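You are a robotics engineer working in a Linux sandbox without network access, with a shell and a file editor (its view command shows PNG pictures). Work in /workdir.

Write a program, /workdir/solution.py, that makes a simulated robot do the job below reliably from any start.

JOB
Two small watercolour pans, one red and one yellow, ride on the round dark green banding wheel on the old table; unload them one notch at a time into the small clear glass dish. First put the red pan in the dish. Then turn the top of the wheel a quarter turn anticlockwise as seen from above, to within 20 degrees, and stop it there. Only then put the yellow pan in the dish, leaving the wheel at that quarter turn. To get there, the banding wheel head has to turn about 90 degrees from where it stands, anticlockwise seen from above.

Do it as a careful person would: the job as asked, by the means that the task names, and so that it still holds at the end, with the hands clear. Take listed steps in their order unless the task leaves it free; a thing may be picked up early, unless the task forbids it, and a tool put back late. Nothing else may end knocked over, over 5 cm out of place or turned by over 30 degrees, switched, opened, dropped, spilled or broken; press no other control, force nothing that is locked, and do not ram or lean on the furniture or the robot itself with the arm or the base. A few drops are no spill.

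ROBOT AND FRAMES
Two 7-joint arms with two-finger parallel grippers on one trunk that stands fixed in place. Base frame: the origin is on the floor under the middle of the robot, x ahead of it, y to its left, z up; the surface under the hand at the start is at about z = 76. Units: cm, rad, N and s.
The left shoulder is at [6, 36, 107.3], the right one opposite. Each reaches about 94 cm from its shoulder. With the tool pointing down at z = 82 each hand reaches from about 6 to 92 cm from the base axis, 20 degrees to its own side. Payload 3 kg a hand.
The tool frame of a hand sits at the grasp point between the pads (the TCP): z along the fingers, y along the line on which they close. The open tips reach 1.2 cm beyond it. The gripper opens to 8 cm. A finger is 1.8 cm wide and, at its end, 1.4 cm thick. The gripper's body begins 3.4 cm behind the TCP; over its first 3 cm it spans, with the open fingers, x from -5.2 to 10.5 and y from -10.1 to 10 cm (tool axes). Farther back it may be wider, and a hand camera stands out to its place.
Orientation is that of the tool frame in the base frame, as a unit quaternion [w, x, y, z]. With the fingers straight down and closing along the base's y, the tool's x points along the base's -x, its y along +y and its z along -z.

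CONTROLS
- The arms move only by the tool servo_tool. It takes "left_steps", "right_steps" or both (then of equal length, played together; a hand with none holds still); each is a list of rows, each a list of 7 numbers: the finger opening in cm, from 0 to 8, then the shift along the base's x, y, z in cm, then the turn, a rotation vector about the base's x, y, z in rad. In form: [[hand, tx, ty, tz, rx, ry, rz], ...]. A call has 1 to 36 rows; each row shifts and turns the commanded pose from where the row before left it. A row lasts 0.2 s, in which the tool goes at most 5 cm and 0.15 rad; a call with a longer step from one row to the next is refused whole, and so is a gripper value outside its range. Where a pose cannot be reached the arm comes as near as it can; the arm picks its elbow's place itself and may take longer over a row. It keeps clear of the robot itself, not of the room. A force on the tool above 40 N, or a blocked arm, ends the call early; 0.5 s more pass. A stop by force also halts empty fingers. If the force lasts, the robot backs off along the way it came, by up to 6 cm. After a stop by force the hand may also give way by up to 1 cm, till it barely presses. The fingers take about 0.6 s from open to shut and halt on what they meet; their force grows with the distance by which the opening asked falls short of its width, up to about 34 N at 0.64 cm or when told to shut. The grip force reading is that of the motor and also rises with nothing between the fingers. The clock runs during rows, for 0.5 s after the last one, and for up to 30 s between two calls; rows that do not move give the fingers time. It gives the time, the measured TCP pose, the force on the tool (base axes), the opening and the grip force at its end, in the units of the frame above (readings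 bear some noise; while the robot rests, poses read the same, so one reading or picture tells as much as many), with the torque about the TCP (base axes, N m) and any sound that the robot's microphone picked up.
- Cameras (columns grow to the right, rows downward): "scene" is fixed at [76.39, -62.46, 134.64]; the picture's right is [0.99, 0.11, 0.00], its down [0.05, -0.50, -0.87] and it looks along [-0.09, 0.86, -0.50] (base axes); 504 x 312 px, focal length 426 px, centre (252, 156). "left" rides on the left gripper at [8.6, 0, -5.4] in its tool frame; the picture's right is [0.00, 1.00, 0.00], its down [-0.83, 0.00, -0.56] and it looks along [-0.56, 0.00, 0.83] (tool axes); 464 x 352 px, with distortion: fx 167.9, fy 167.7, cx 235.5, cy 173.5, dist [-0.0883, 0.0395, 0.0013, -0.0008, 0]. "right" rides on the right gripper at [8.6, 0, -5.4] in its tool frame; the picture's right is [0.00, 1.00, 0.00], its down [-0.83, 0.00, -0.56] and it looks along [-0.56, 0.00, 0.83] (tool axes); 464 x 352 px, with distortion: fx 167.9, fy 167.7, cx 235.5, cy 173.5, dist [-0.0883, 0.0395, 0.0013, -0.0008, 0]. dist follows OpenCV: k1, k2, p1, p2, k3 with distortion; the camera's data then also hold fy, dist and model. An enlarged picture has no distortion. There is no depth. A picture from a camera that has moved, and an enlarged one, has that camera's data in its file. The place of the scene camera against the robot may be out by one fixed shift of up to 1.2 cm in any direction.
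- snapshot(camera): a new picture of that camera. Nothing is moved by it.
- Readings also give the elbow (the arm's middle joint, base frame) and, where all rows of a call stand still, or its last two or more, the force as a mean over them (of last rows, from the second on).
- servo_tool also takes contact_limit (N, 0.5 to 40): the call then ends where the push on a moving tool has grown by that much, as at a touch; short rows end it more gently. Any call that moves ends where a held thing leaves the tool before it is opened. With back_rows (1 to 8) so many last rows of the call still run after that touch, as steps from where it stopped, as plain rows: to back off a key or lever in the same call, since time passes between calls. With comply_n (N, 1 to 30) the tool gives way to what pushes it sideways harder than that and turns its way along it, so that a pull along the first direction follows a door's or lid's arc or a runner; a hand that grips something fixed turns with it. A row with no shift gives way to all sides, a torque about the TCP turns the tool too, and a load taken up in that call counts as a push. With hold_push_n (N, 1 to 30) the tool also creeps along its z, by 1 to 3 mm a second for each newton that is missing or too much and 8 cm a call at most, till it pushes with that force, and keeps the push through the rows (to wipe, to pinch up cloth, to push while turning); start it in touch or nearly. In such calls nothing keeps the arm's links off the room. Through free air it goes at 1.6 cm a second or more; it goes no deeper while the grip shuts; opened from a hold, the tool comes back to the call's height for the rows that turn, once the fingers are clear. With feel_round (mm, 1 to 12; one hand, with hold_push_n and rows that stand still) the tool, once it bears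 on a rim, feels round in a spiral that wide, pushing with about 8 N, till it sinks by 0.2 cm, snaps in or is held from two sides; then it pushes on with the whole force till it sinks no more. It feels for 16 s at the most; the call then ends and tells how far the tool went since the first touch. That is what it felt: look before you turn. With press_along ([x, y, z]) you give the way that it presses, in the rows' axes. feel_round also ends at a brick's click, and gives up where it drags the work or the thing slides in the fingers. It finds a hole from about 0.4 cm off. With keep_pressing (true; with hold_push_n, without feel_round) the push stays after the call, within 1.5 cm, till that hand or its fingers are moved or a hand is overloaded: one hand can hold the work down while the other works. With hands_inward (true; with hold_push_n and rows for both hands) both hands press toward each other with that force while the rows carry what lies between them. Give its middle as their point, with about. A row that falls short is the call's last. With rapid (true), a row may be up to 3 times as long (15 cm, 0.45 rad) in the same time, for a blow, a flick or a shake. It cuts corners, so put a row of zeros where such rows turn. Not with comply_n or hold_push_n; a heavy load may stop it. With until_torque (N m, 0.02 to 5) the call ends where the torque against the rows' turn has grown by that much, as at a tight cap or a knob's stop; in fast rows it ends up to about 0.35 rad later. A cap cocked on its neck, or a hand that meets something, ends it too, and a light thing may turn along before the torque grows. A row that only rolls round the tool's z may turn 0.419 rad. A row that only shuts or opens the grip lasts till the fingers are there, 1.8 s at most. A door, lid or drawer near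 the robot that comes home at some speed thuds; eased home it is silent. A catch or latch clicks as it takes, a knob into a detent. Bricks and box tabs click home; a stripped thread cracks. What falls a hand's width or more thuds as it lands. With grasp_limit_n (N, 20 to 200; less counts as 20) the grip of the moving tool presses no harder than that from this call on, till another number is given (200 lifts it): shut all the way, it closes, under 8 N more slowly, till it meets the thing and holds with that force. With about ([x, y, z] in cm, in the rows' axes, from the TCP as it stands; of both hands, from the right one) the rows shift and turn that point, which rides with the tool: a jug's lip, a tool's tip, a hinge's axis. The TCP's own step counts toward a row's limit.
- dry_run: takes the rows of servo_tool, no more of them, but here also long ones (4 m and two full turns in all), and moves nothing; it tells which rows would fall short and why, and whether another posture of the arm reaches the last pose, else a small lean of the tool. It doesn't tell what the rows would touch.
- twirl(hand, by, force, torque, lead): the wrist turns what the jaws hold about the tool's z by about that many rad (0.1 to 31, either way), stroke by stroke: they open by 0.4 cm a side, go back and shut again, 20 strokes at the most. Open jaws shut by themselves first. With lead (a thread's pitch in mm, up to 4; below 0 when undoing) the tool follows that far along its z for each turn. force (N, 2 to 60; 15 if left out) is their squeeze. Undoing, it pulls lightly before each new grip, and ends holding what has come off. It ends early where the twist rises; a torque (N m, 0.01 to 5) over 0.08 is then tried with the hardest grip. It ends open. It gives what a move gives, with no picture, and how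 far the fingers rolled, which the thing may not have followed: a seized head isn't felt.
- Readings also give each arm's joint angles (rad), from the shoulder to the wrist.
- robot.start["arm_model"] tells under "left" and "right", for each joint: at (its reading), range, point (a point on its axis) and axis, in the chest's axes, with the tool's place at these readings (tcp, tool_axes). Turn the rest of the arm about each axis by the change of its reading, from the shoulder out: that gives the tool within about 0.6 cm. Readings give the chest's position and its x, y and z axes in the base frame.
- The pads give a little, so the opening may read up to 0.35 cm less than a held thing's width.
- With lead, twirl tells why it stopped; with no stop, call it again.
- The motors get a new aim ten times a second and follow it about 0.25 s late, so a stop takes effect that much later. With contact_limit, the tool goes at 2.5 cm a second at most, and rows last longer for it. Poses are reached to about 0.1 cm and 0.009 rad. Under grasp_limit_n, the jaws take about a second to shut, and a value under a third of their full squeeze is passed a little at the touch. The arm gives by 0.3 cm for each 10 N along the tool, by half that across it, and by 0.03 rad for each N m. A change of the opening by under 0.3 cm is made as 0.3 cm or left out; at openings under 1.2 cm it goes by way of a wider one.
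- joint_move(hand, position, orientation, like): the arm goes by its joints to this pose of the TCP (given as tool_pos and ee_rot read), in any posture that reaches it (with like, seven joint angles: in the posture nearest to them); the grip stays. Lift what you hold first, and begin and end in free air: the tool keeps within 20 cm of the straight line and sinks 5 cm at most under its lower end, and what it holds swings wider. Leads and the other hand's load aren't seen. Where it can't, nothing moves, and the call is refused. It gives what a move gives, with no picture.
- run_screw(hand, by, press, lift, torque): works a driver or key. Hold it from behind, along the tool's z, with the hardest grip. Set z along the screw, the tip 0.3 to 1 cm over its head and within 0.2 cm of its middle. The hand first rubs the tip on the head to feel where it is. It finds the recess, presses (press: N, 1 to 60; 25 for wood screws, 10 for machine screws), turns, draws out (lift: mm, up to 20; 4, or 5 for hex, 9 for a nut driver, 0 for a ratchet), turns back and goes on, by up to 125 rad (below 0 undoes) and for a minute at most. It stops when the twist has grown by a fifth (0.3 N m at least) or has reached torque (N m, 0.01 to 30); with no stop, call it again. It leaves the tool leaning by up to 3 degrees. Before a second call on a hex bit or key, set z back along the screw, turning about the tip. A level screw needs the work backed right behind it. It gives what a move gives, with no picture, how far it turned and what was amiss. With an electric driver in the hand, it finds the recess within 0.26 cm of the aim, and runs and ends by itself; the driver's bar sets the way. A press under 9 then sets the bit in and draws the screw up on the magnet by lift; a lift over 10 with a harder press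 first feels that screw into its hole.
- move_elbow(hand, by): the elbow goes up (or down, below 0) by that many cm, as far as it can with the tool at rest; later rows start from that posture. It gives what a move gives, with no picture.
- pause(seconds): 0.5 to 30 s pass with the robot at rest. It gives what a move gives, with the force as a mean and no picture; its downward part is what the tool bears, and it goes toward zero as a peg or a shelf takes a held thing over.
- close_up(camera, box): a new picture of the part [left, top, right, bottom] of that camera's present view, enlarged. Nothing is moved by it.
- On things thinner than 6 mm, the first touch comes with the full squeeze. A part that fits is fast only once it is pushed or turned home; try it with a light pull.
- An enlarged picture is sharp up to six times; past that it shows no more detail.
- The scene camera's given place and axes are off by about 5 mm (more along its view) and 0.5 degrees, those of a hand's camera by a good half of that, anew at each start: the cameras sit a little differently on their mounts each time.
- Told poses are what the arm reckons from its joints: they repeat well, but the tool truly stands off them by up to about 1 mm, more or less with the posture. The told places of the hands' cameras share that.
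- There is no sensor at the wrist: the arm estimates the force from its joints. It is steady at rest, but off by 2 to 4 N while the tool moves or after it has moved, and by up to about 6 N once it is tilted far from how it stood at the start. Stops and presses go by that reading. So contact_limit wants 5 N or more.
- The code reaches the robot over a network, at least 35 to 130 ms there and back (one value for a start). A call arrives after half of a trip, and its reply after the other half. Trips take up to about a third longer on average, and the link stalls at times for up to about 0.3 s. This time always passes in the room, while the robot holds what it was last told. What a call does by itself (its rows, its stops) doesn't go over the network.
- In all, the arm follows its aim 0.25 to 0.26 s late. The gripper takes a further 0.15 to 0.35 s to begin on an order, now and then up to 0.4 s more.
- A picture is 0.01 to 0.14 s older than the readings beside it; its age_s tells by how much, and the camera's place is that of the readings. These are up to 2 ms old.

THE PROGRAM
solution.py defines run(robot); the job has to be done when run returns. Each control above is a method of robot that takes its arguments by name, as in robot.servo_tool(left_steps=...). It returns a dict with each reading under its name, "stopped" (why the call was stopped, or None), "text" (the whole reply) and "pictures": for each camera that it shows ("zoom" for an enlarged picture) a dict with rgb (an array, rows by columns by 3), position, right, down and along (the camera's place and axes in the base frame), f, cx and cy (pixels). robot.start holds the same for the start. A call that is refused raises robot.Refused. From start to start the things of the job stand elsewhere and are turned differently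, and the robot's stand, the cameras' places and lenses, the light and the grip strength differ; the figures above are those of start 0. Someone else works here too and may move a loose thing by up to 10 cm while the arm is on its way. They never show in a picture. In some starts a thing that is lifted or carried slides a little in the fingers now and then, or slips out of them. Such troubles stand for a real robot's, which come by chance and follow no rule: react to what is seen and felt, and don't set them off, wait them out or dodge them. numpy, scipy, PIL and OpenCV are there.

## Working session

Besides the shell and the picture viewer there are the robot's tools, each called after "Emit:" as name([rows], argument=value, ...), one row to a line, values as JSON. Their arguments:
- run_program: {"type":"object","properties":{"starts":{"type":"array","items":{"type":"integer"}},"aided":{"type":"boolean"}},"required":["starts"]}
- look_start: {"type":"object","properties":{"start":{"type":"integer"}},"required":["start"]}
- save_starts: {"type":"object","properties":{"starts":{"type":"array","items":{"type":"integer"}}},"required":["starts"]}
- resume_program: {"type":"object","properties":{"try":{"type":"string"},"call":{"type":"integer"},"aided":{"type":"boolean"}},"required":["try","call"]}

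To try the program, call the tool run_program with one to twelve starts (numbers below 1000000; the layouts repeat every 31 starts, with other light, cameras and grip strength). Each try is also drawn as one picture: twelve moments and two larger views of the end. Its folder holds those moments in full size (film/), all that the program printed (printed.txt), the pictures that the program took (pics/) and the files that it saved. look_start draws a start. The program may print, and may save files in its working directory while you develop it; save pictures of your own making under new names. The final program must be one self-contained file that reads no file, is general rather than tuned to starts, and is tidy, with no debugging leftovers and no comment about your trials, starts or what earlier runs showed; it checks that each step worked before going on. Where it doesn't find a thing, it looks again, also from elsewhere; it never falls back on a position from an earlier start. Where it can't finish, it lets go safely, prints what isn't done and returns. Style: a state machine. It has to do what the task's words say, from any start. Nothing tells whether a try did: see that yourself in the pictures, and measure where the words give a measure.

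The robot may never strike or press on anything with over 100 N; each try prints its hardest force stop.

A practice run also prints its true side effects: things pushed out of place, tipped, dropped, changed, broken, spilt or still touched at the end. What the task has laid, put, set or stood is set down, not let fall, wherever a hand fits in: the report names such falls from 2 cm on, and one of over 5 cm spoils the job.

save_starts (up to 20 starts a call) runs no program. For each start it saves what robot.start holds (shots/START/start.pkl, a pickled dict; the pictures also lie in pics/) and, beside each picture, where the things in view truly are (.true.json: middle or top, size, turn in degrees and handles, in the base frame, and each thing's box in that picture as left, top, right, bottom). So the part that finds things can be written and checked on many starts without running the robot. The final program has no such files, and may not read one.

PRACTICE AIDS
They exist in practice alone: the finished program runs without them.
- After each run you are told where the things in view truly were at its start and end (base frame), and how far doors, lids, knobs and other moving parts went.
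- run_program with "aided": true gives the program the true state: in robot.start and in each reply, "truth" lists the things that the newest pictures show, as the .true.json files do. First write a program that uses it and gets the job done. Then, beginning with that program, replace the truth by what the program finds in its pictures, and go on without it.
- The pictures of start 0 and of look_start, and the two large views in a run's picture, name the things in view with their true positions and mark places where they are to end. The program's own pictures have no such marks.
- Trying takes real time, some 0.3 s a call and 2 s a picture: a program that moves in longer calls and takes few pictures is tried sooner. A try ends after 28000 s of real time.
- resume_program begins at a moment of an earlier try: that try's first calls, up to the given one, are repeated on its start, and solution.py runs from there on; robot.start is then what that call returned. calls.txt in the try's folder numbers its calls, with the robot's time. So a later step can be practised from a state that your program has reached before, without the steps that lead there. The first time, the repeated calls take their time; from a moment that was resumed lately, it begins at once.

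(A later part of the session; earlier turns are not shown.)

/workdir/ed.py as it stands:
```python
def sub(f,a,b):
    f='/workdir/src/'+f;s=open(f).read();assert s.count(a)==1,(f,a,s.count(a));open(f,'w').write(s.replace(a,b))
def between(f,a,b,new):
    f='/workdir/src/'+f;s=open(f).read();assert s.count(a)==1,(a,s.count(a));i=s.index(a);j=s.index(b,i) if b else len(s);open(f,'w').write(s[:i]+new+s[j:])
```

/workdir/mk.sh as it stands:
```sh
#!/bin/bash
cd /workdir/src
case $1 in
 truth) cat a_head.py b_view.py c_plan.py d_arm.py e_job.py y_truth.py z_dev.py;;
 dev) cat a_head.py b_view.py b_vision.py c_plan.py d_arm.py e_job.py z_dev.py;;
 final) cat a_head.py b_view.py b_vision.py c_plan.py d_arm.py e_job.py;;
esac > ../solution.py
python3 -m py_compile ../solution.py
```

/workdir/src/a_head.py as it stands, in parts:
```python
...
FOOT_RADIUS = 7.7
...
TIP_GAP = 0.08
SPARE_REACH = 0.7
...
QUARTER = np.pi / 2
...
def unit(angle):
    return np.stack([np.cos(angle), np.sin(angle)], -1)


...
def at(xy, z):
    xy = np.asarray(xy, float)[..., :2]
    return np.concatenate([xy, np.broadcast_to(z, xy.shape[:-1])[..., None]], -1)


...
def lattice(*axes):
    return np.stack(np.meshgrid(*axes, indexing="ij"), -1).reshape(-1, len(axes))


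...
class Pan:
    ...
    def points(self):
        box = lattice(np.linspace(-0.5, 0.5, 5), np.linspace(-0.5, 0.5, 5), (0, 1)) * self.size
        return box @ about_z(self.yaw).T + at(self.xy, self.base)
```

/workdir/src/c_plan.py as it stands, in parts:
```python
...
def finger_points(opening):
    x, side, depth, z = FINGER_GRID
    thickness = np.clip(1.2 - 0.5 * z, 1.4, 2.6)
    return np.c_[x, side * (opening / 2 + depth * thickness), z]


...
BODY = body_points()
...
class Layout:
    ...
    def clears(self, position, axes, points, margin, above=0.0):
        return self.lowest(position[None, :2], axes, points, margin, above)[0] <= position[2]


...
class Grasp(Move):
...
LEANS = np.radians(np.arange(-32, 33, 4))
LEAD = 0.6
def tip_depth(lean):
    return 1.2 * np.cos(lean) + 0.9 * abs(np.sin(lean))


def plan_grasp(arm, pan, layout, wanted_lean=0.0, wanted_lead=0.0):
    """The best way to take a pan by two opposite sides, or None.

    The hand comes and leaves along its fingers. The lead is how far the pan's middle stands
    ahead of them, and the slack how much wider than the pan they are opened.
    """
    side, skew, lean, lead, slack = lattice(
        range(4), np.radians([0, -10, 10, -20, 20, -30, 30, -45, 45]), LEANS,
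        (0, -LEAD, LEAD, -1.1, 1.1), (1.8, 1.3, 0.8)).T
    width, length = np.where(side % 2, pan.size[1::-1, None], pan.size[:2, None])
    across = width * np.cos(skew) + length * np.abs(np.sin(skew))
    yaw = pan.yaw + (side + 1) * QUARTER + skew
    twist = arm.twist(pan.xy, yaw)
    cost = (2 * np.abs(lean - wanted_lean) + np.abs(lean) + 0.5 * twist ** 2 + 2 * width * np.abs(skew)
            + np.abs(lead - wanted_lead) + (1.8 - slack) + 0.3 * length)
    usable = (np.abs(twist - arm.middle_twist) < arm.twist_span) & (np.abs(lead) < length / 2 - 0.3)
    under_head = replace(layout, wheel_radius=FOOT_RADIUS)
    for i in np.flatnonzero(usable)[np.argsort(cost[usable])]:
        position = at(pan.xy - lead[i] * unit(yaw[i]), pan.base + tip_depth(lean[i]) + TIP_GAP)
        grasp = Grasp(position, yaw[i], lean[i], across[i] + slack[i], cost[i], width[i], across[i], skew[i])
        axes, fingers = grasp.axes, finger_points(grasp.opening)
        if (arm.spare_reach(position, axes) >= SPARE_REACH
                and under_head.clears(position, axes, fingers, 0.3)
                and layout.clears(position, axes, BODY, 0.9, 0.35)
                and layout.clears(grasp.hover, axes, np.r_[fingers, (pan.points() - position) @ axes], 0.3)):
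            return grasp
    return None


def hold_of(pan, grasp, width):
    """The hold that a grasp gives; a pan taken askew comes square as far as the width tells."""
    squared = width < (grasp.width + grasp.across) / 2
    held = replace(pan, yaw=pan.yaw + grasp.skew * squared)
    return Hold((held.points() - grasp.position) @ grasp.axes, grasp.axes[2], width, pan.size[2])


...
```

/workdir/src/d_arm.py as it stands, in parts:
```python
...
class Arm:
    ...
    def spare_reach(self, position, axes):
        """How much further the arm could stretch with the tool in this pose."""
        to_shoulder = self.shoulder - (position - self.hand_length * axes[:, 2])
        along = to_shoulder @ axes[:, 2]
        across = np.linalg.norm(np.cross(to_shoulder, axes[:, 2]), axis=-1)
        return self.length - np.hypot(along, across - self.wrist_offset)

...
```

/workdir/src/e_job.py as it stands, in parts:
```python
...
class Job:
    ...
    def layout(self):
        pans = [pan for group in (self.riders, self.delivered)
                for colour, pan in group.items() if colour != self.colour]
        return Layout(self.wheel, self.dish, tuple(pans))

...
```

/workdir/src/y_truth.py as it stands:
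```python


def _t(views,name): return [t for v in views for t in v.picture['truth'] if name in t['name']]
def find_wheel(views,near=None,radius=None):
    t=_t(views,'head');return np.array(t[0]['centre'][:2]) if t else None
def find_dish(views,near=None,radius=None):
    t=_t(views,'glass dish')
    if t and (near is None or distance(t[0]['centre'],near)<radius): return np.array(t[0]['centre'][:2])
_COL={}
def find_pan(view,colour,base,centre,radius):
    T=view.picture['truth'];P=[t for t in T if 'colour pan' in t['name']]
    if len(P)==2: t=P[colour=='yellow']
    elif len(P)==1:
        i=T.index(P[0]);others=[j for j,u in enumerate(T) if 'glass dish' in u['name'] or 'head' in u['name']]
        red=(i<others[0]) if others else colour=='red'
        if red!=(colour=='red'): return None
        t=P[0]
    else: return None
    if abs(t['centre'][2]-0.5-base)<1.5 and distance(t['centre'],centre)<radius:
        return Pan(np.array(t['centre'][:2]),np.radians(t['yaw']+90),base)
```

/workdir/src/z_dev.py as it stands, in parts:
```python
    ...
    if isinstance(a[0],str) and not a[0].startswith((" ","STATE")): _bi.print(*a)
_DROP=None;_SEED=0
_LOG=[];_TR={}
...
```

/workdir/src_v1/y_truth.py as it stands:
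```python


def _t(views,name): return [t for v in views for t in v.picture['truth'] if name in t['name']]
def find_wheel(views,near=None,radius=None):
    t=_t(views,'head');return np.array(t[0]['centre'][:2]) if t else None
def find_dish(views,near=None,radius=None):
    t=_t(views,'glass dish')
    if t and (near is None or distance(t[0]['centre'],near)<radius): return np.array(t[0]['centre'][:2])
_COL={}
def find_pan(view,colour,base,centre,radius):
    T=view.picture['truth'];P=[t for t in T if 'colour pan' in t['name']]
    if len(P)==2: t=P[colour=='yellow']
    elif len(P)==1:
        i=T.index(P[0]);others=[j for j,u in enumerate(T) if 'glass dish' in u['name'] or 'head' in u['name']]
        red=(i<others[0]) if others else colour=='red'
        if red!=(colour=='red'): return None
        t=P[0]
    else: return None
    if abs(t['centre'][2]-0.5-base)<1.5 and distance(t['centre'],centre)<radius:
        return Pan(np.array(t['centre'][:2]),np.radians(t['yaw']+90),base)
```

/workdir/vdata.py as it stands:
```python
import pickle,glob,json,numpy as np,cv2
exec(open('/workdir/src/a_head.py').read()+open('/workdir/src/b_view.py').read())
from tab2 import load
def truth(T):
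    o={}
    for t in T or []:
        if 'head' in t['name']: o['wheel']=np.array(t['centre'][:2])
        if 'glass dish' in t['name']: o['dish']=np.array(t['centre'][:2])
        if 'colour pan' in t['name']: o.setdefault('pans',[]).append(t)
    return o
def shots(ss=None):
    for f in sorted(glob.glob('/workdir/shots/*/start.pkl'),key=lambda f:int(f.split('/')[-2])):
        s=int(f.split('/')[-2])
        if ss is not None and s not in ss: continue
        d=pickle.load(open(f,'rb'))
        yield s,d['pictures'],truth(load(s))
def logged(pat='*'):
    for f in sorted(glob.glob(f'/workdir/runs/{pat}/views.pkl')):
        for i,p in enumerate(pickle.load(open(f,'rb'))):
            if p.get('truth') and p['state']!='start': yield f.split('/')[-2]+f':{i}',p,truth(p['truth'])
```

View /workdir/v/a.png

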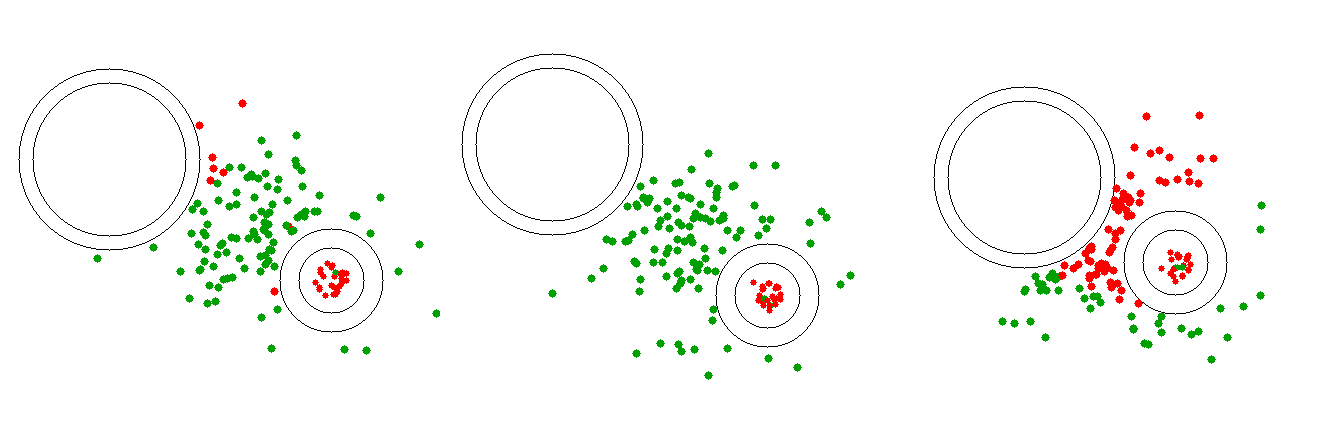

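```bash
cd /workdir && python3 - <<'E'
from ed import *
P='c_plan.py'
between(P,'def plan_grasp','def hold_of','''def plan_grasp(arm, pan, layout, wanted_lean=0.0, wanted_lead=0.0):
    """The best way to take a pan by two opposite sides, or None.

    The hand comes and leaves along its fingers. The lead is how far the pan's middle stands
    ahead of them. Where room is tight they open less, stay higher and pass things more closely.
    """
    side, skew, lean, lead, tight = lattice(
        range(4), np.radians([0, -10, 10, -20, 20, -30, 30, -45, 45]), LEANS,
        (0, -LEAD, LEAD, -1.1, 1.1), range(4)).T
    slack, lift, margin, penalty = np.array([(1.8, 0.0, 0.3, 0.0), (1.3, 0.0, 0.3, 0.5), (0.8, 0.0, 0.3, 1.0),
                                             (0.6, 0.35, 0.05, 6.0)])[tight.astype(int)].T
    width, length = np.where(side % 2, pan.size[1::-1, None], pan.size[:2, None])
    across = width * np.cos(skew) + length * np.abs(np.sin(skew))
    yaw = pan.yaw + (side + 1) * QUARTER + skew
    twist = arm.twist(pan.xy, yaw)
    cost = (2 * np.abs(lean - wanted_lean) + np.abs(lean) + 0.5 * twist ** 2 + 2 * width * np.abs(skew)
            + np.abs(lead - wanted_lead) + 0.3 * length + penalty)
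    usable = (np.abs(twist - arm.middle_twist) < arm.twist_span) & (np.abs(lead) < length / 2 - 0.3)
    under_head, corners = replace(layout, wheel_radius=FOOT_RADIUS), pan.points()
    for i in np.flatnonzero(usable)[np.argsort(cost[usable])]:
        position = at(pan.xy - lead[i] * unit(yaw[i]), pan.base + tip_depth(lean[i]) + TIP_GAP + lift[i])
        grasp = Grasp(position, yaw[i], lean[i], across[i] + slack[i], cost[i], width[i], across[i], skew[i])
        axes, fingers = grasp.axes, finger_points(grasp.opening)
        if (under_head.clears(position, axes, fingers, margin[i])
                and layout.clears(position, axes, BODY, 0.6 + margin[i], 0.35)
                and layout.clears(grasp.hover, axes, np.r_[fingers, (corners - position) @ axes], margin[i])
                and arm.spare_reach(position, axes) >= SPARE_REACH):
            return grasp
    return None


''')
E
OMP_NUM_THREADS=1 python3 t_cover.py 21 29 27
```

```text
21 106 110 19 25 51
29 80 110 22 25 69
27 40 110 15 25 104
```

View /workdir/v/a.png

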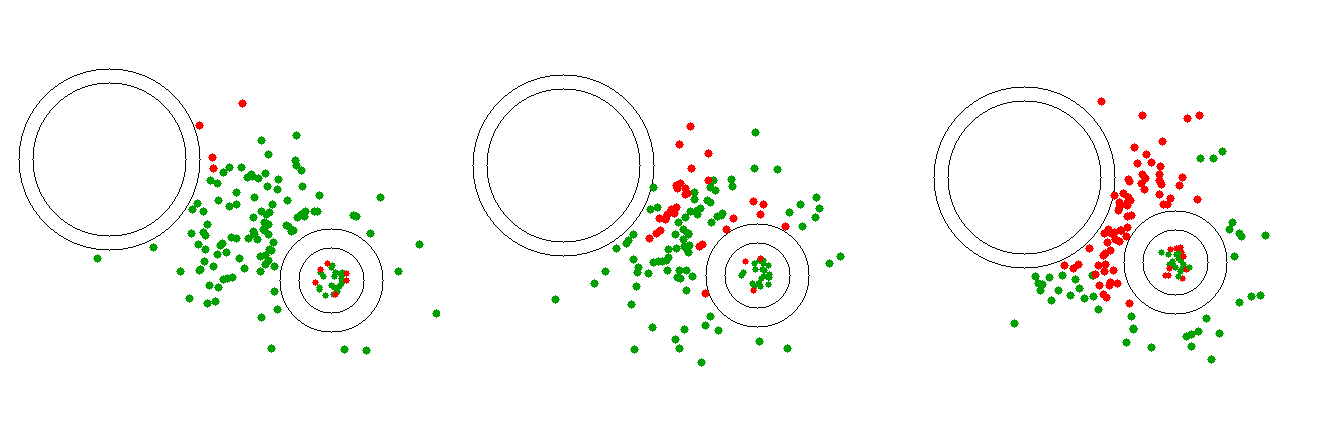

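```bash
cd /workdir && sed -i 's/^_DROP=None;_SEED=0/_DROP=(0.2,1.0);_SEED=1/' src/z_dev.py && ./mk.sh dev && grep -n "^_DROP" solution.py
```

```text
1074:_DROP=(0.2,1.0);_SEED=1
```

Emit:
run_program(starts=[20,21,25,3,13,18], aided=true)

```text
start 20: the program ran to its end; ended at 54 s after 31 calls; force stops 0; side effects: colour pan was dropped, not set down; watercolour pan was let fall 12 cm into its place; picture: runs/015_start20/film.png
truly, at the start (base frame, cm): watercolour pan middle [82.2, 8.0, 85.5], turned -90.0 degrees; small glass dish middle [71.0, -14.3, 78.1], turned 51.0 degrees; banding wheel head middle [87.0, 8.0, 84.3], turned to 0.0 degrees (shut 0.0, open 360.0); watercolour pan middle [92.5, 9.9, 85.5], turned 20.0 degrees; terracotta vase middle [84.8, 48.0, 95.3], turned -180.0 degrees; tall beaded vase middle [91.3, 34.0, 97.5], turned -180.0 degrees; slim vase middle [79.4, 56.5, 88.2], turned -180.0 degrees
truly, at the end (base frame, cm): watercolour pan middle [77.0, 7.4, 77.1], turned 104.0 degrees; small glass dish middle [71.0, -14.3, 78.1], turned 51.0 degrees; banding wheel head middle [87.0, 8.0, 84.3], turned to 0.0 degrees (shut 0.0, open 360.0); watercolour pan middle [92.5, 9.9, 85.5], turned 20.0 degrees
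truly, parts that move: banding wheel head turns from 0 (shut) to 360 (open) degrees: 0 at the start, 0 to 0 on the way, 0 at the end; far table drawer slides from 0 (shut) to 312 (open) mm: 0 at the start, 0 to 0 on the way, 0 at the end; near table drawer slides from 0 (shut) to 312 (open) mm: 0 at the start, 0 to 0 on the way, 0 at the end
The red pan slipped out of the fingers.
Stopped because the red pan was not found. Not done: put the red pan in the dish; turn the wheel a quarter turn; put the yellow pan in the dish.

start 21: the program ran to its end; ended at 184 s after 92 calls; force stops 0; side effects: none; picture: runs/015_start21/film.png
truly, at the start (base frame, cm): watercolour pan middle [77.2, 13.0, 85.5], turned -90.0 degrees; small glass dish middle [69.9, -9.2, 78.1], turned 80.0 degrees; banding wheel head middle [82.0, 13.0, 84.3], turned to 0.0 degrees (shut 0.0, open 360.0); watercolour pan middle [88.8, 14.6, 85.5], turned -175.0 degrees; tall beaded vase middle [86.3, 39.0, 97.5], turned 180.0 degrees; terracotta vase middle [79.8, 53.0, 95.3], turned 180.0 degrees; slim vase middle [74.4, 61.5, 88.2], turned 180.0 degrees; banding wheel middle [82.0, 13.0, 79.1], turned 180.0 degrees; near table drawer middle [74.5, 41.5, 67.7], slid to 0.0 (shut 0.0, open 31.2); dried flower bunch middle [94.1, -25.1, 99.9], turned 180.0 degrees
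truly, at the end (base frame, cm): watercolour pan middle [71.0, -8.7, 77.1], turned -147.0 degrees; small glass dish middle [69.9, -9.3, 78.1], turned 81.0 degrees; banding wheel head middle [82.0, 13.0, 84.3], turned to 89.6 degrees (shut 0.0, open 360.0); watercolour pan middle [68.3, -10.6, 77.1], turned 36.0 degrees; terracotta vase middle [79.8, 53.0, 95.3], turned 180.0 degrees
truly, parts that move: banding wheel head turns from 0 (shut) to 360 (open) degrees: 0 at the start, -0.2 to 90.1 on the way, 89.6 at the end; near table drawer slides from 0 (shut) to 312 (open) mm: 0 at the start, 0 to 0 on the way, 0 at the end; far table drawer slides from 0 (shut) to 312 (open) mm: 0 at the start, 0 to 0 on the way, 0 at the end
The red pan slipped out of the fingers.
The yellow pan slipped out of the fingers.
Both pans are in the dish; the wheel is turned by 89 degrees.

start 25: the program ran to its end; ended at 188 s after 98 calls; force stops 0; side effects: none; picture: runs/015_start25/film.png
truly, at the start (base frame, cm): watercolour pan middle [79.5, 15.8, 85.5], turned -104.0 degrees; small glass dish middle [66.9, -8.5, 78.1], turned -170.0 degrees; banding wheel head middle [82.0, 13.0, 84.3], turned to 0.0 degrees (shut 0.0, open 360.0); watercolour pan middle [88.5, 12.3, 85.5], turned 126.0 degrees; tall beaded vase middle [86.3, 39.0, 97.5], turned -180.0 degrees; terracotta vase middle [79.8, 53.0, 95.3], turned -180.0 degrees; slim vase middle [74.4, 61.5, 88.2], turned -180.0 degrees; dried flower bunch middle [94.1, -25.1, 99.9], turned 180.0 degrees; banding wheel middle [82.0, 13.0, 79.1], turned 180.0 degrees
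truly, at the end (base frame, cm): watercolour pan middle [68.4, -9.9, 77.1], turned 134.0 degrees; small glass dish middle [66.9, -8.5, 78.1], turned -170.0 degrees; banding wheel head middle [82.0, 13.0, 84.3], turned to 91.9 degrees (shut 0.0, open 360.0); watercolour pan middle [65.7, -8.0, 78.2], turned 76.0 degrees; terracotta vase middle [79.8, 53.0, 95.3], turned -180.0 degrees
truly, parts that move: banding wheel head turns from 0 (shut) to 360 (open) degrees: 0 at the start, -0.2 to 91.9 on the way, 91.9 at the end
The red pan slipped out of the fingers.
The yellow pan slipped out of the fingers.
Both pans are in the dish; the wheel is turned by 91 degrees.

start 3: the program ran to its end; ended at 157 s after 73 calls; force stops 0; side effects: colour pan was dropped, not set down; colour pan was dropped, not set down; watercolour pan was let fall 8 cm into its place; watercolour pan was let fall 11 cm into its place; picture: runs/015_start3/film.png
truly, at the start (base frame, cm): watercolour pan middle [76.6, 12.5, 85.5], turned 159.0 degrees; small glass dish middle [64.3, -3.3, 78.1], turned -178.0 degrees; banding wheel head middle [82.0, 13.0, 84.3], turned to 0.0 degrees (shut 0.0, open 360.0); watercolour pan middle [79.0, 17.6, 85.5], turned -157.0 degrees; dried flower bunch middle [94.1, -25.1, 99.9], turned 180.0 degrees; grey urn middle [93.1, -25.0, 89.7], turned 180.0 degrees; tall beaded vase middle [86.3, 39.0, 97.5], turned 180.0 degrees; terracotta vase middle [79.8, 53.0, 95.3], turned 180.0 degrees; slim vase middle [74.4, 61.5, 88.2], turned 180.0 degrees; far table drawer middle [74.5, -7.5, 67.7], slid to 0.0 (shut 0.0, open 31.2); banding wheel middle [82.0, 13.0, 79.1], turned 180.0 degrees
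truly, at the end (base frame, cm): watercolour pan middle [63.9, -2.1, 77.1], turned 129.0 degrees; small glass dish middle [64.3, -3.3, 78.1], turned -178.0 degrees; banding wheel head middle [82.0, 13.0, 84.3], turned to 89.1 degrees (shut 0.0, open 360.0); watercolour pan middle [64.8, -4.9, 77.1], turned 110.0 degrees; terracotta vase middle [79.8, 53.0, 95.3], turned 180.0 degrees
truly, parts that move: banding wheel head turns from 0 (shut) to 360 (open) degrees: 0 at the start, -0.6 to 89.1 on the way, 89.1 at the end; far table drawer slides from 0 (shut) to 312 (open) mm: 0 at the start, 0 to 0 on the way, 0 at the end; near table drawer slides from 0 (shut) to 312 (open) mm: 0 at the start, 0 to 0 on the way, 0 at the end
The red pan slipped out of the fingers.
The yellow pan slipped out of the fingers.
Both pans are in the dish; the wheel is turned by 90 degrees.

start 13: the program ran to its end; ended at 280 s after 156 calls; force stops 0; side effects: none; picture: runs/015_start13/film.png
truly, at the start (base frame, cm): watercolour pan middle [80.3, 15.1, 85.5], turned -140.0 degrees; small glass dish middle [66.9, -4.9, 78.1], turned -28.0 degrees; banding wheel head middle [82.0, 13.0, 84.3], turned to 0.0 degrees (shut 0.0, open 360.0); watercolour pan middle [85.9, 17.0, 85.5], turned -27.0 degrees; tall beaded vase middle [86.3, 39.0, 97.5], turned 180.0 degrees; terracotta vase middle [79.8, 53.0, 95.3], turned 180.0 degrees; dried flower bunch middle [94.1, -25.1, 99.9], turned 180.0 degrees; slim vase middle [74.4, 61.5, 88.2], turned 180.0 degrees; banding wheel middle [82.0, 13.0, 79.1], turned 180.0 degrees
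truly, at the end (base frame, cm): watercolour pan middle [73.2, 2.2, 76.5], turned 168.0 degrees; small glass dish middle [67.6, 4.2, 78.1], turned -22.0 degrees; banding wheel head middle [82.0, 13.0, 84.3], turned to -0.0 degrees (shut 0.0, open 360.0); watercolour pan middle [85.9, 17.0, 85.5], turned -27.0 degrees; terracotta vase middle [79.8, 53.0, 95.3], turned 180.0 degrees
truly, parts that move: banding wheel head turns from 0 (shut) to 360 (open) degrees: 0 at the start, 0 to 0 on the way, -0 at the end
The red pan slipped out of the fingers.
Stopped because too many attempts to locate. Not done: put the red pan in the dish; turn the wheel a quarter turn; put the yellow pan in the dish.

start 18: the program ran to its end; ended at 139 s after 75 calls; force stops 0; side effects: colour pan was dropped, not set down; colour pan was dropped, not set down; watercolour pan was let fall 12 cm into its place; watercolour pan was let fall 11 cm into its place; picture: runs/015_start18/film.png
truly, at the start (base frame, cm): watercolour pan middle [78.0, 8.6, 85.5], turned -63.0 degrees; small glass dish middle [62.4, -5.2, 78.1], turned 93.0 degrees; banding wheel head middle [82.0, 13.0, 84.3], turned to 0.0 degrees (shut 0.0, open 360.0); watercolour pan middle [85.7, 11.6, 85.5], turned 17.0 degrees; tall beaded vase middle [86.3, 39.0, 97.5], turned -180.0 degrees; terracotta vase middle [79.8, 53.0, 95.3], turned -180.0 degrees; slim vase middle [74.4, 61.5, 88.2], turned -180.0 degrees; dried flower bunch middle [94.1, -25.1, 99.9], turned 180.0 degrees; banding wheel middle [82.0, 13.0, 79.1], turned 180.0 degrees
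truly, at the end (base frame, cm): watercolour pan middle [63.2, -6.6, 77.1], turned -75.0 degrees; small glass dish middle [62.4, -5.2, 78.1], turned 93.0 degrees; banding wheel head middle [82.0, 13.0, 84.3], turned to 88.0 degrees (shut 0.0, open 360.0); watercolour pan middle [61.8, -3.5, 77.1], turned 11.0 degrees; terracotta vase middle [79.8, 53.0, 95.3], turned -180.0 degrees
truly, parts that move: banding wheel head turns from 0 (shut) to 360 (open) degrees: 0 at the start, -1.4 to 89.4 on the way, 88 at the end; near table drawer slides from 0 (shut) to 312 (open) mm: 0 at the start, 0 to 0 on the way, 0 at the end; far table drawer slides from 0 (shut) to 312 (open) mm: 0 at the start, 0 to 0 on the way, 0 at the end
The red pan slipped out of the fingers.
The yellow pan slipped out of the fingers.
Both pans are in the dish; the wheel is turned by 88 degrees.
```

```bash
cd /workdir && python3 summ.py 015 | cut -c1-260; for s in 20 13; do echo == $s; sed -n '/STATE carry/,$p' runs/015_start$s/log.txt | head -34| cut -c1-230; done
```

```text
015_start3 grasp carry locat confi turn turn grasp carry pass_ locat grasp carry locat confi finis
    ! The red pan slipped out of the fingers.
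    ! The yellow pan slipped out of the fingers.
015_start13 grasp carry locat grasp locat grasp locat grasp locat grasp locat grasp locat grasp locat grasp locat grasp locat grasp locat grasp locat grasp locat grasp locat grasp give_
    ! The red pan slipped out of the fingers.
      mv r 62.7 [72.47, 1.19, 78.84] w 5.0 F [-0.5, 1.0, 0.5] stopped in row 10 (right hand): the force on the tool changed by as much as was asked; the commanded pose now  
      mv r 77.8 [72.53, 0.95, 78.36] w 5.0 F [-0.8, 0.2, -1.2] stopped in row 10 (right hand): the force on the tool changed by as much as was asked; the commanded pose now  
      mv r 95.1 [72.53, 1.01, 77.85] w 5.0 F [0.8, -0.4, 1.1] stopped in row 6 (right hand): the force on the tool changed by as much as was asked; the commanded pose now l 
      mv r 112.3 [72.54, 1.01, 77.85] w 5.0 F [0.2, -0.5, 1.0] stopped in row 6 (right hand): the force on the tool changed by as much as was asked; the commanded pose now l 
      mv r 129.6 [72.52, 1.01, 77.84] w 5.0 F [-0.5, -1.3, 1.9] stopped in row 6 (right hand): the force on the tool changed by as much as was asked; the commanded pose now l 
      mv r 147.1 [72.55, 1.01, 77.84] w 5.0 F [-0.5, -0.1, 1.6] stopped in row 6 (right hand): the force on the tool changed by as much as was asked; the commanded pose now l 
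      mv r 164.2 [72.6, 1.01, 77.84] w 5.0 F [-0.6, -0.9, 1.8] stopped in row 2 (right hand): the force on the tool changed by as much as was asked; the commanded pose now l 
      mv r 181.8 [72.46, 1.04, 77.85] w 5.0 F [-0.5, 0.1, 3.9] stopped in row 6 (right hand): the force on the tool changed by as much as was asked; the commanded pose now l 
      mv r 199.3 [72.56, 1.06, 77.83] w 5.0 F [-0.1, -0.4, 1.5] stopped in row 6 (right hand): the force on the tool changed by as much as was asked; the commanded pose now l 
      mv r 216.8 [72.76, 1.4, 77.9] w 5.0 F [-1.5, 0.8, 2.4] stopped in row 6 (right hand): the force on the tool changed by as much as was asked; the commanded pose now l 
      mv r 234.3 [72.54, 0.99, 77.83] w 5.0 F [-0.1, 0.7, 2.4] stopped in row 6 (right hand): the force on the tool changed by as much as was asked; the commanded pose now l 
      mv r 251.6 [72.52, 1.01, 77.84] w 5.0 F [-0.6, -0.3, 3.3] stopped in row 6 (right hand): the force on the tool changed by as much as was asked; the commanded pose now l 
      mv r 269.2 [72.5, 1.04, 77.83] w 5.0 F [-0.2, 0.2, 1.2] stopped in row 6 (right hand): the force on the tool changed by as much as was asked; the commanded pose now l 
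    ! Stopped because too many attempts to locate. Not done: put the red pan in the dish; turn the wheel a quarter turn; put the yellow pan in the dish.
    dish moved 12 grasp [66.9 -4.9] [66.   4.2]
    dish moved 13 locate [66.   4.2] [66.9  4.1]
015_start18 grasp carry locat confi turn turn grasp carry locat confi GCPC finis
    ! The red pan slipped out of the fingers.
    ! The yellow pan slipped out of the fingers.
015_start20 grasp carry locat give_
    ! The red pan slipped out of the fingers.
    ! Stopped because the red pan was not found. Not done: put the red pan in the dish; turn the wheel a quarter turn; put the yellow pan in the dish.
015_start21 grasp carry locat GCPC turn turn grasp carry locat GCPC finis
    ! The red pan slipped out of the fingers.
    ! The yellow pan slipped out of the fingers.
    pan moved 20 locate [80.5, 19.8, 85.5] -85.0 [75.8, 8.2, 85.5] -74.0
015_start25 grasp carry locat GCPC turn turn grasp carry locat grasp locat GCPC finis
    ! The red pan slipped out of the fingers.
      mv l 79.3 [67.53, -9.08, 78.62] w 3.1 F [1.0, -0.6, 3.0] stopped in row 2 (left hand): the force on the tool changed by as much as was asked; the commanded pose now li 
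    ! The yellow pan slipped out of the fingers.
== 20
STATE carry red turned 0.0 wheel [86.95  8.11] dish [ 70.83 -14.2 ] pan (array([82.22,  7.99]), 0, 85.0, [3.2, 2.2, 1.0])
  mv l 42.1 [73.0, -11.69, 89.67] w 0.0 F [-0.8, 2.9, 1.1] injected drop 
The red pan slipped out of the fingers.
STATE locate red turned 0.0 wheel [86.95  8.11] dish [ 70.83 -14.2 ] pan (array([82.22,  7.99]), 0, 85.0, [3.2, 2.2, 1.0])
  mv l 43.9 [68.03, -8.12, 93.93] w 7.0 F [0.6, -0.7, 0.7]  
  PIC 11 [('pan', [77.0, 7.4, 77.1], 104.0, 90), ('dish', [71.0, -14.3, 78.1], 51.0, 0), ('head', [87.0, 8.0, 84.3], 0.0, None), ('pan', [92.5, 9.9, 85.5], 20.0, 0)]
  mv l 46.5 [66.89, -11.59, 94.05] w 7.0 F [-0.7, 0.3, -0.5]  
  PIC 12 [('pan', [77.0, 7.4, 77.1], 104.0, 90), ('dish', [71.0, -14.3, 78.1], 51.0, 0), ('head', [87.0, 8.0, 84.3], 0.0, None), ('pan', [92.5, 9.9, 85.5], 20.0, 0)]
  mv l 50.0 [70.87, -5.95, 94.03] w 7.0 F [-0.5, -3.4, 1.1]  
  PIC 13 [('pan', [77.0, 7.4, 77.1], 104.0, 90), ('dish', [71.0, -14.3, 78.1], 51.0, 0), ('head', [87.0, 8.0, 84.3], 0.0, None), ('pan', [92.5, 9.9, 85.5], 20.0, 0)]
STATE give_up red turned 0.0 wheel [86.95  8.11] dish [ 70.83 -14.2 ] pan None
  mv l 54.5 [41.96, 36.04, 107.96] w 7.0 F [-2.7, -2.9, 1.1]  
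Stopped because the red pan was not found. Not done: put the red pan in the dish; turn the wheel a quarter turn; put the yellow pan in the dish.
== 13
STATE carry red turned 0.0 wheel [81.89 13.01] dish [66.76 -5.13] pan (array([80.15, 15.11]), 129, 85.0, [3.2, 2.2, 1.0])
  mv l 46.9 [71.06, -0.07, 89.67] w 0.0 F [1.2, -0.2, -2.1] injected drop 
The red pan slipped out of the fingers.
STATE locate red turned 0.0 wheel [81.89 13.01] dish [66.76 -5.13] pan (array([80.15, 15.11]), 129, 85.0, [3.2, 2.2, 1.0])
  mv l 48.7 [65.73, 2.91, 94.01] w 7.0 F [0.5, 0.0, -1.4]  
  PIC 11 [('pan', [73.2, 2.2, 76.5], 168.0, 0), ('dish', [66.9, -4.9, 78.1], -28.0, 0), ('head', [82.0, 13.0, 84.3], -0.0, None), ('pan', [85.9, 17.0, 85.5], -27.0, 0)]
STATE grasp red turned 0.0 wheel [81.89 13.01] dish [66.76 -5.13] pan (array([73.1 ,  2.27]), 78, 76.0, [3.2, 2.2, 1.0])
  mv l 53.4 [42.0, 35.97, 107.96] w 7.0 F [0.3, 0.7, -1.4]  
  mv r 58.1 [72.18, 0.99, 89.58] w 5.0 F [-0.4, -1.3, 0.6]  
  mv r 59.9 [72.22, 0.93, 81.38] w 5.0 F [0.0, 0.7, 1.1]  
  PIC 12 [('pan', [73.2, 2.2, 76.5], 168.0, 0), ('dish', [66.0, 4.2, 78.1], -23.0, 0), ('head', [82.0, 13.0, 84.3], -0.0, None), ('pan', [85.9, 17.0, 85.5], -27.0, 0)]
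  mv r 62.7 [72.47, 1.19, 78.84] w 5.0 F [-0.5, 1.0, 0.5] stopped in row 10 (right hand): the force on the tool changed by as much as was asked; the commanded pose now  
  mv r 63.5 [72.47, 1.18, 78.86] w 5.0 F [-0.4, 1.2, 0.1]  
  mv r 65.4 [72.24, 0.87, 81.35] w 5.0 F [-0.9, 0.1, -1.2]  
  mv r 67.8 [72.25, 0.85, 89.53] w 5.0 F [-0.4, 0.0, -1.3]  
STATE locate red turned 0.0 wheel [81.89 13.01] dish [66.76 -5.13] pan (array([73.1 ,  2.27]), 78, 76.0, [3.2, 2.2, 1.0])
  mv r 70.0 [67.77, -0.83, 93.9] w 5.0 F [1.9, -0.8, -1.0]  
  PIC 13 [('pan', [73.2, 2.2, 76.5], 168.0, 0), ('dish', [66.9, 4.1, 78.1], -24.0, 0), ('head', [82.0, 13.0, 84.3], -0.0, None), ('pan', [85.9, 17.0, 85.5], -27.0, 0)]
STATE grasp red turned 0.0 wheel [81.89 13.01] dish [66.76 -5.13] pan (array([73.12,  1.97]), 79, 76.0, [3.2, 2.2, 1.0])
  mv r 73.4 [72.48, 0.85, 89.59] w 5.0 F [-2.3, -1.2, 0.8]  
  mv r 75.2 [72.37, 0.77, 81.24] w 5.0 F [-0.4, 0.1, 0.1]  
  PIC 14 [('pan', [73.2, 2.2, 76.5], 168.0, 0), ('dish', [66.9, 4.1, 78.1], -24.0, 0), ('head', [82.0, 13.0, 84.3], -0.0, None), ('pan', [85.9, 17.0, 85.5], -27.0, 0)]
  mv r 77.8 [72.53, 0.95, 78.36] w 5.0 F [-0.8, 0.2, -1.2] stopped in row 10 (right hand): the force on the tool changed by as much as was asked; the commanded pose now  
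  mv r 78.6 [72.53, 0.97, 78.39] w 5.0 F [-0.8, 0.2, -1.2]  
  mv r 80.8 [72.34, 0.76, 81.29] w 5.0 F [-0.5, 0.4, 0.8]  
  mv r 83.2 [72.37, 0.77, 89.52] w 5.0 F [-1.5, 0.6, -1.5]  
STATE locate red turned 0.0 wheel [81.89 13.01] dish [66.76 -5.13] pan (array([73.12,  1.97]), 79, 76.0, [3.2, 2.2, 1.0])
  mv r 85.4 [67.87, -1.07, 94.01] w 5.0 F [0.6, 0.5, 0.5]  
  PIC 15 [('pan', [73.2, 2.2, 76.5], 168.0, 0), ('dish', [67.1, 4.0, 78.1], -23.0, 0), ('head', [82.0, 13.0, 84.3], -0.0, None), ('pan', [85.9, 17.0, 85.5], -27.0, 0)]
STATE grasp red turned 0.0 wheel [81.89 13.01] dish [66.76 -5.13] pan (array([73.12,  2.01]), 79, 76.0, [3.2, 2.2, 1.0])
  mv r 88.8 [72.36, 0.94, 89.48] w 5.0 F [-0.3, -0.5, 1.0]  
  mv r 90.6 [72.43, 0.78, 81.32] w 5.0 F [-0.1, 0.1, 1.0]  
  PIC 16 [('pan', [73.2, 2.2, 76.5], 168.0, 0), ('dish', [67.1, 4.0, 78.1], -23.0, 0), ('head', [82.0, 13.0, 84.3], -0.0, None), ('pan', [85.9, 17.0, 85.5], -27.0, 0)]
  mv r 93.4 [72.5, 0.96, 77.86] w 5.0 F [0.5, -0.6, 3.7]  
```

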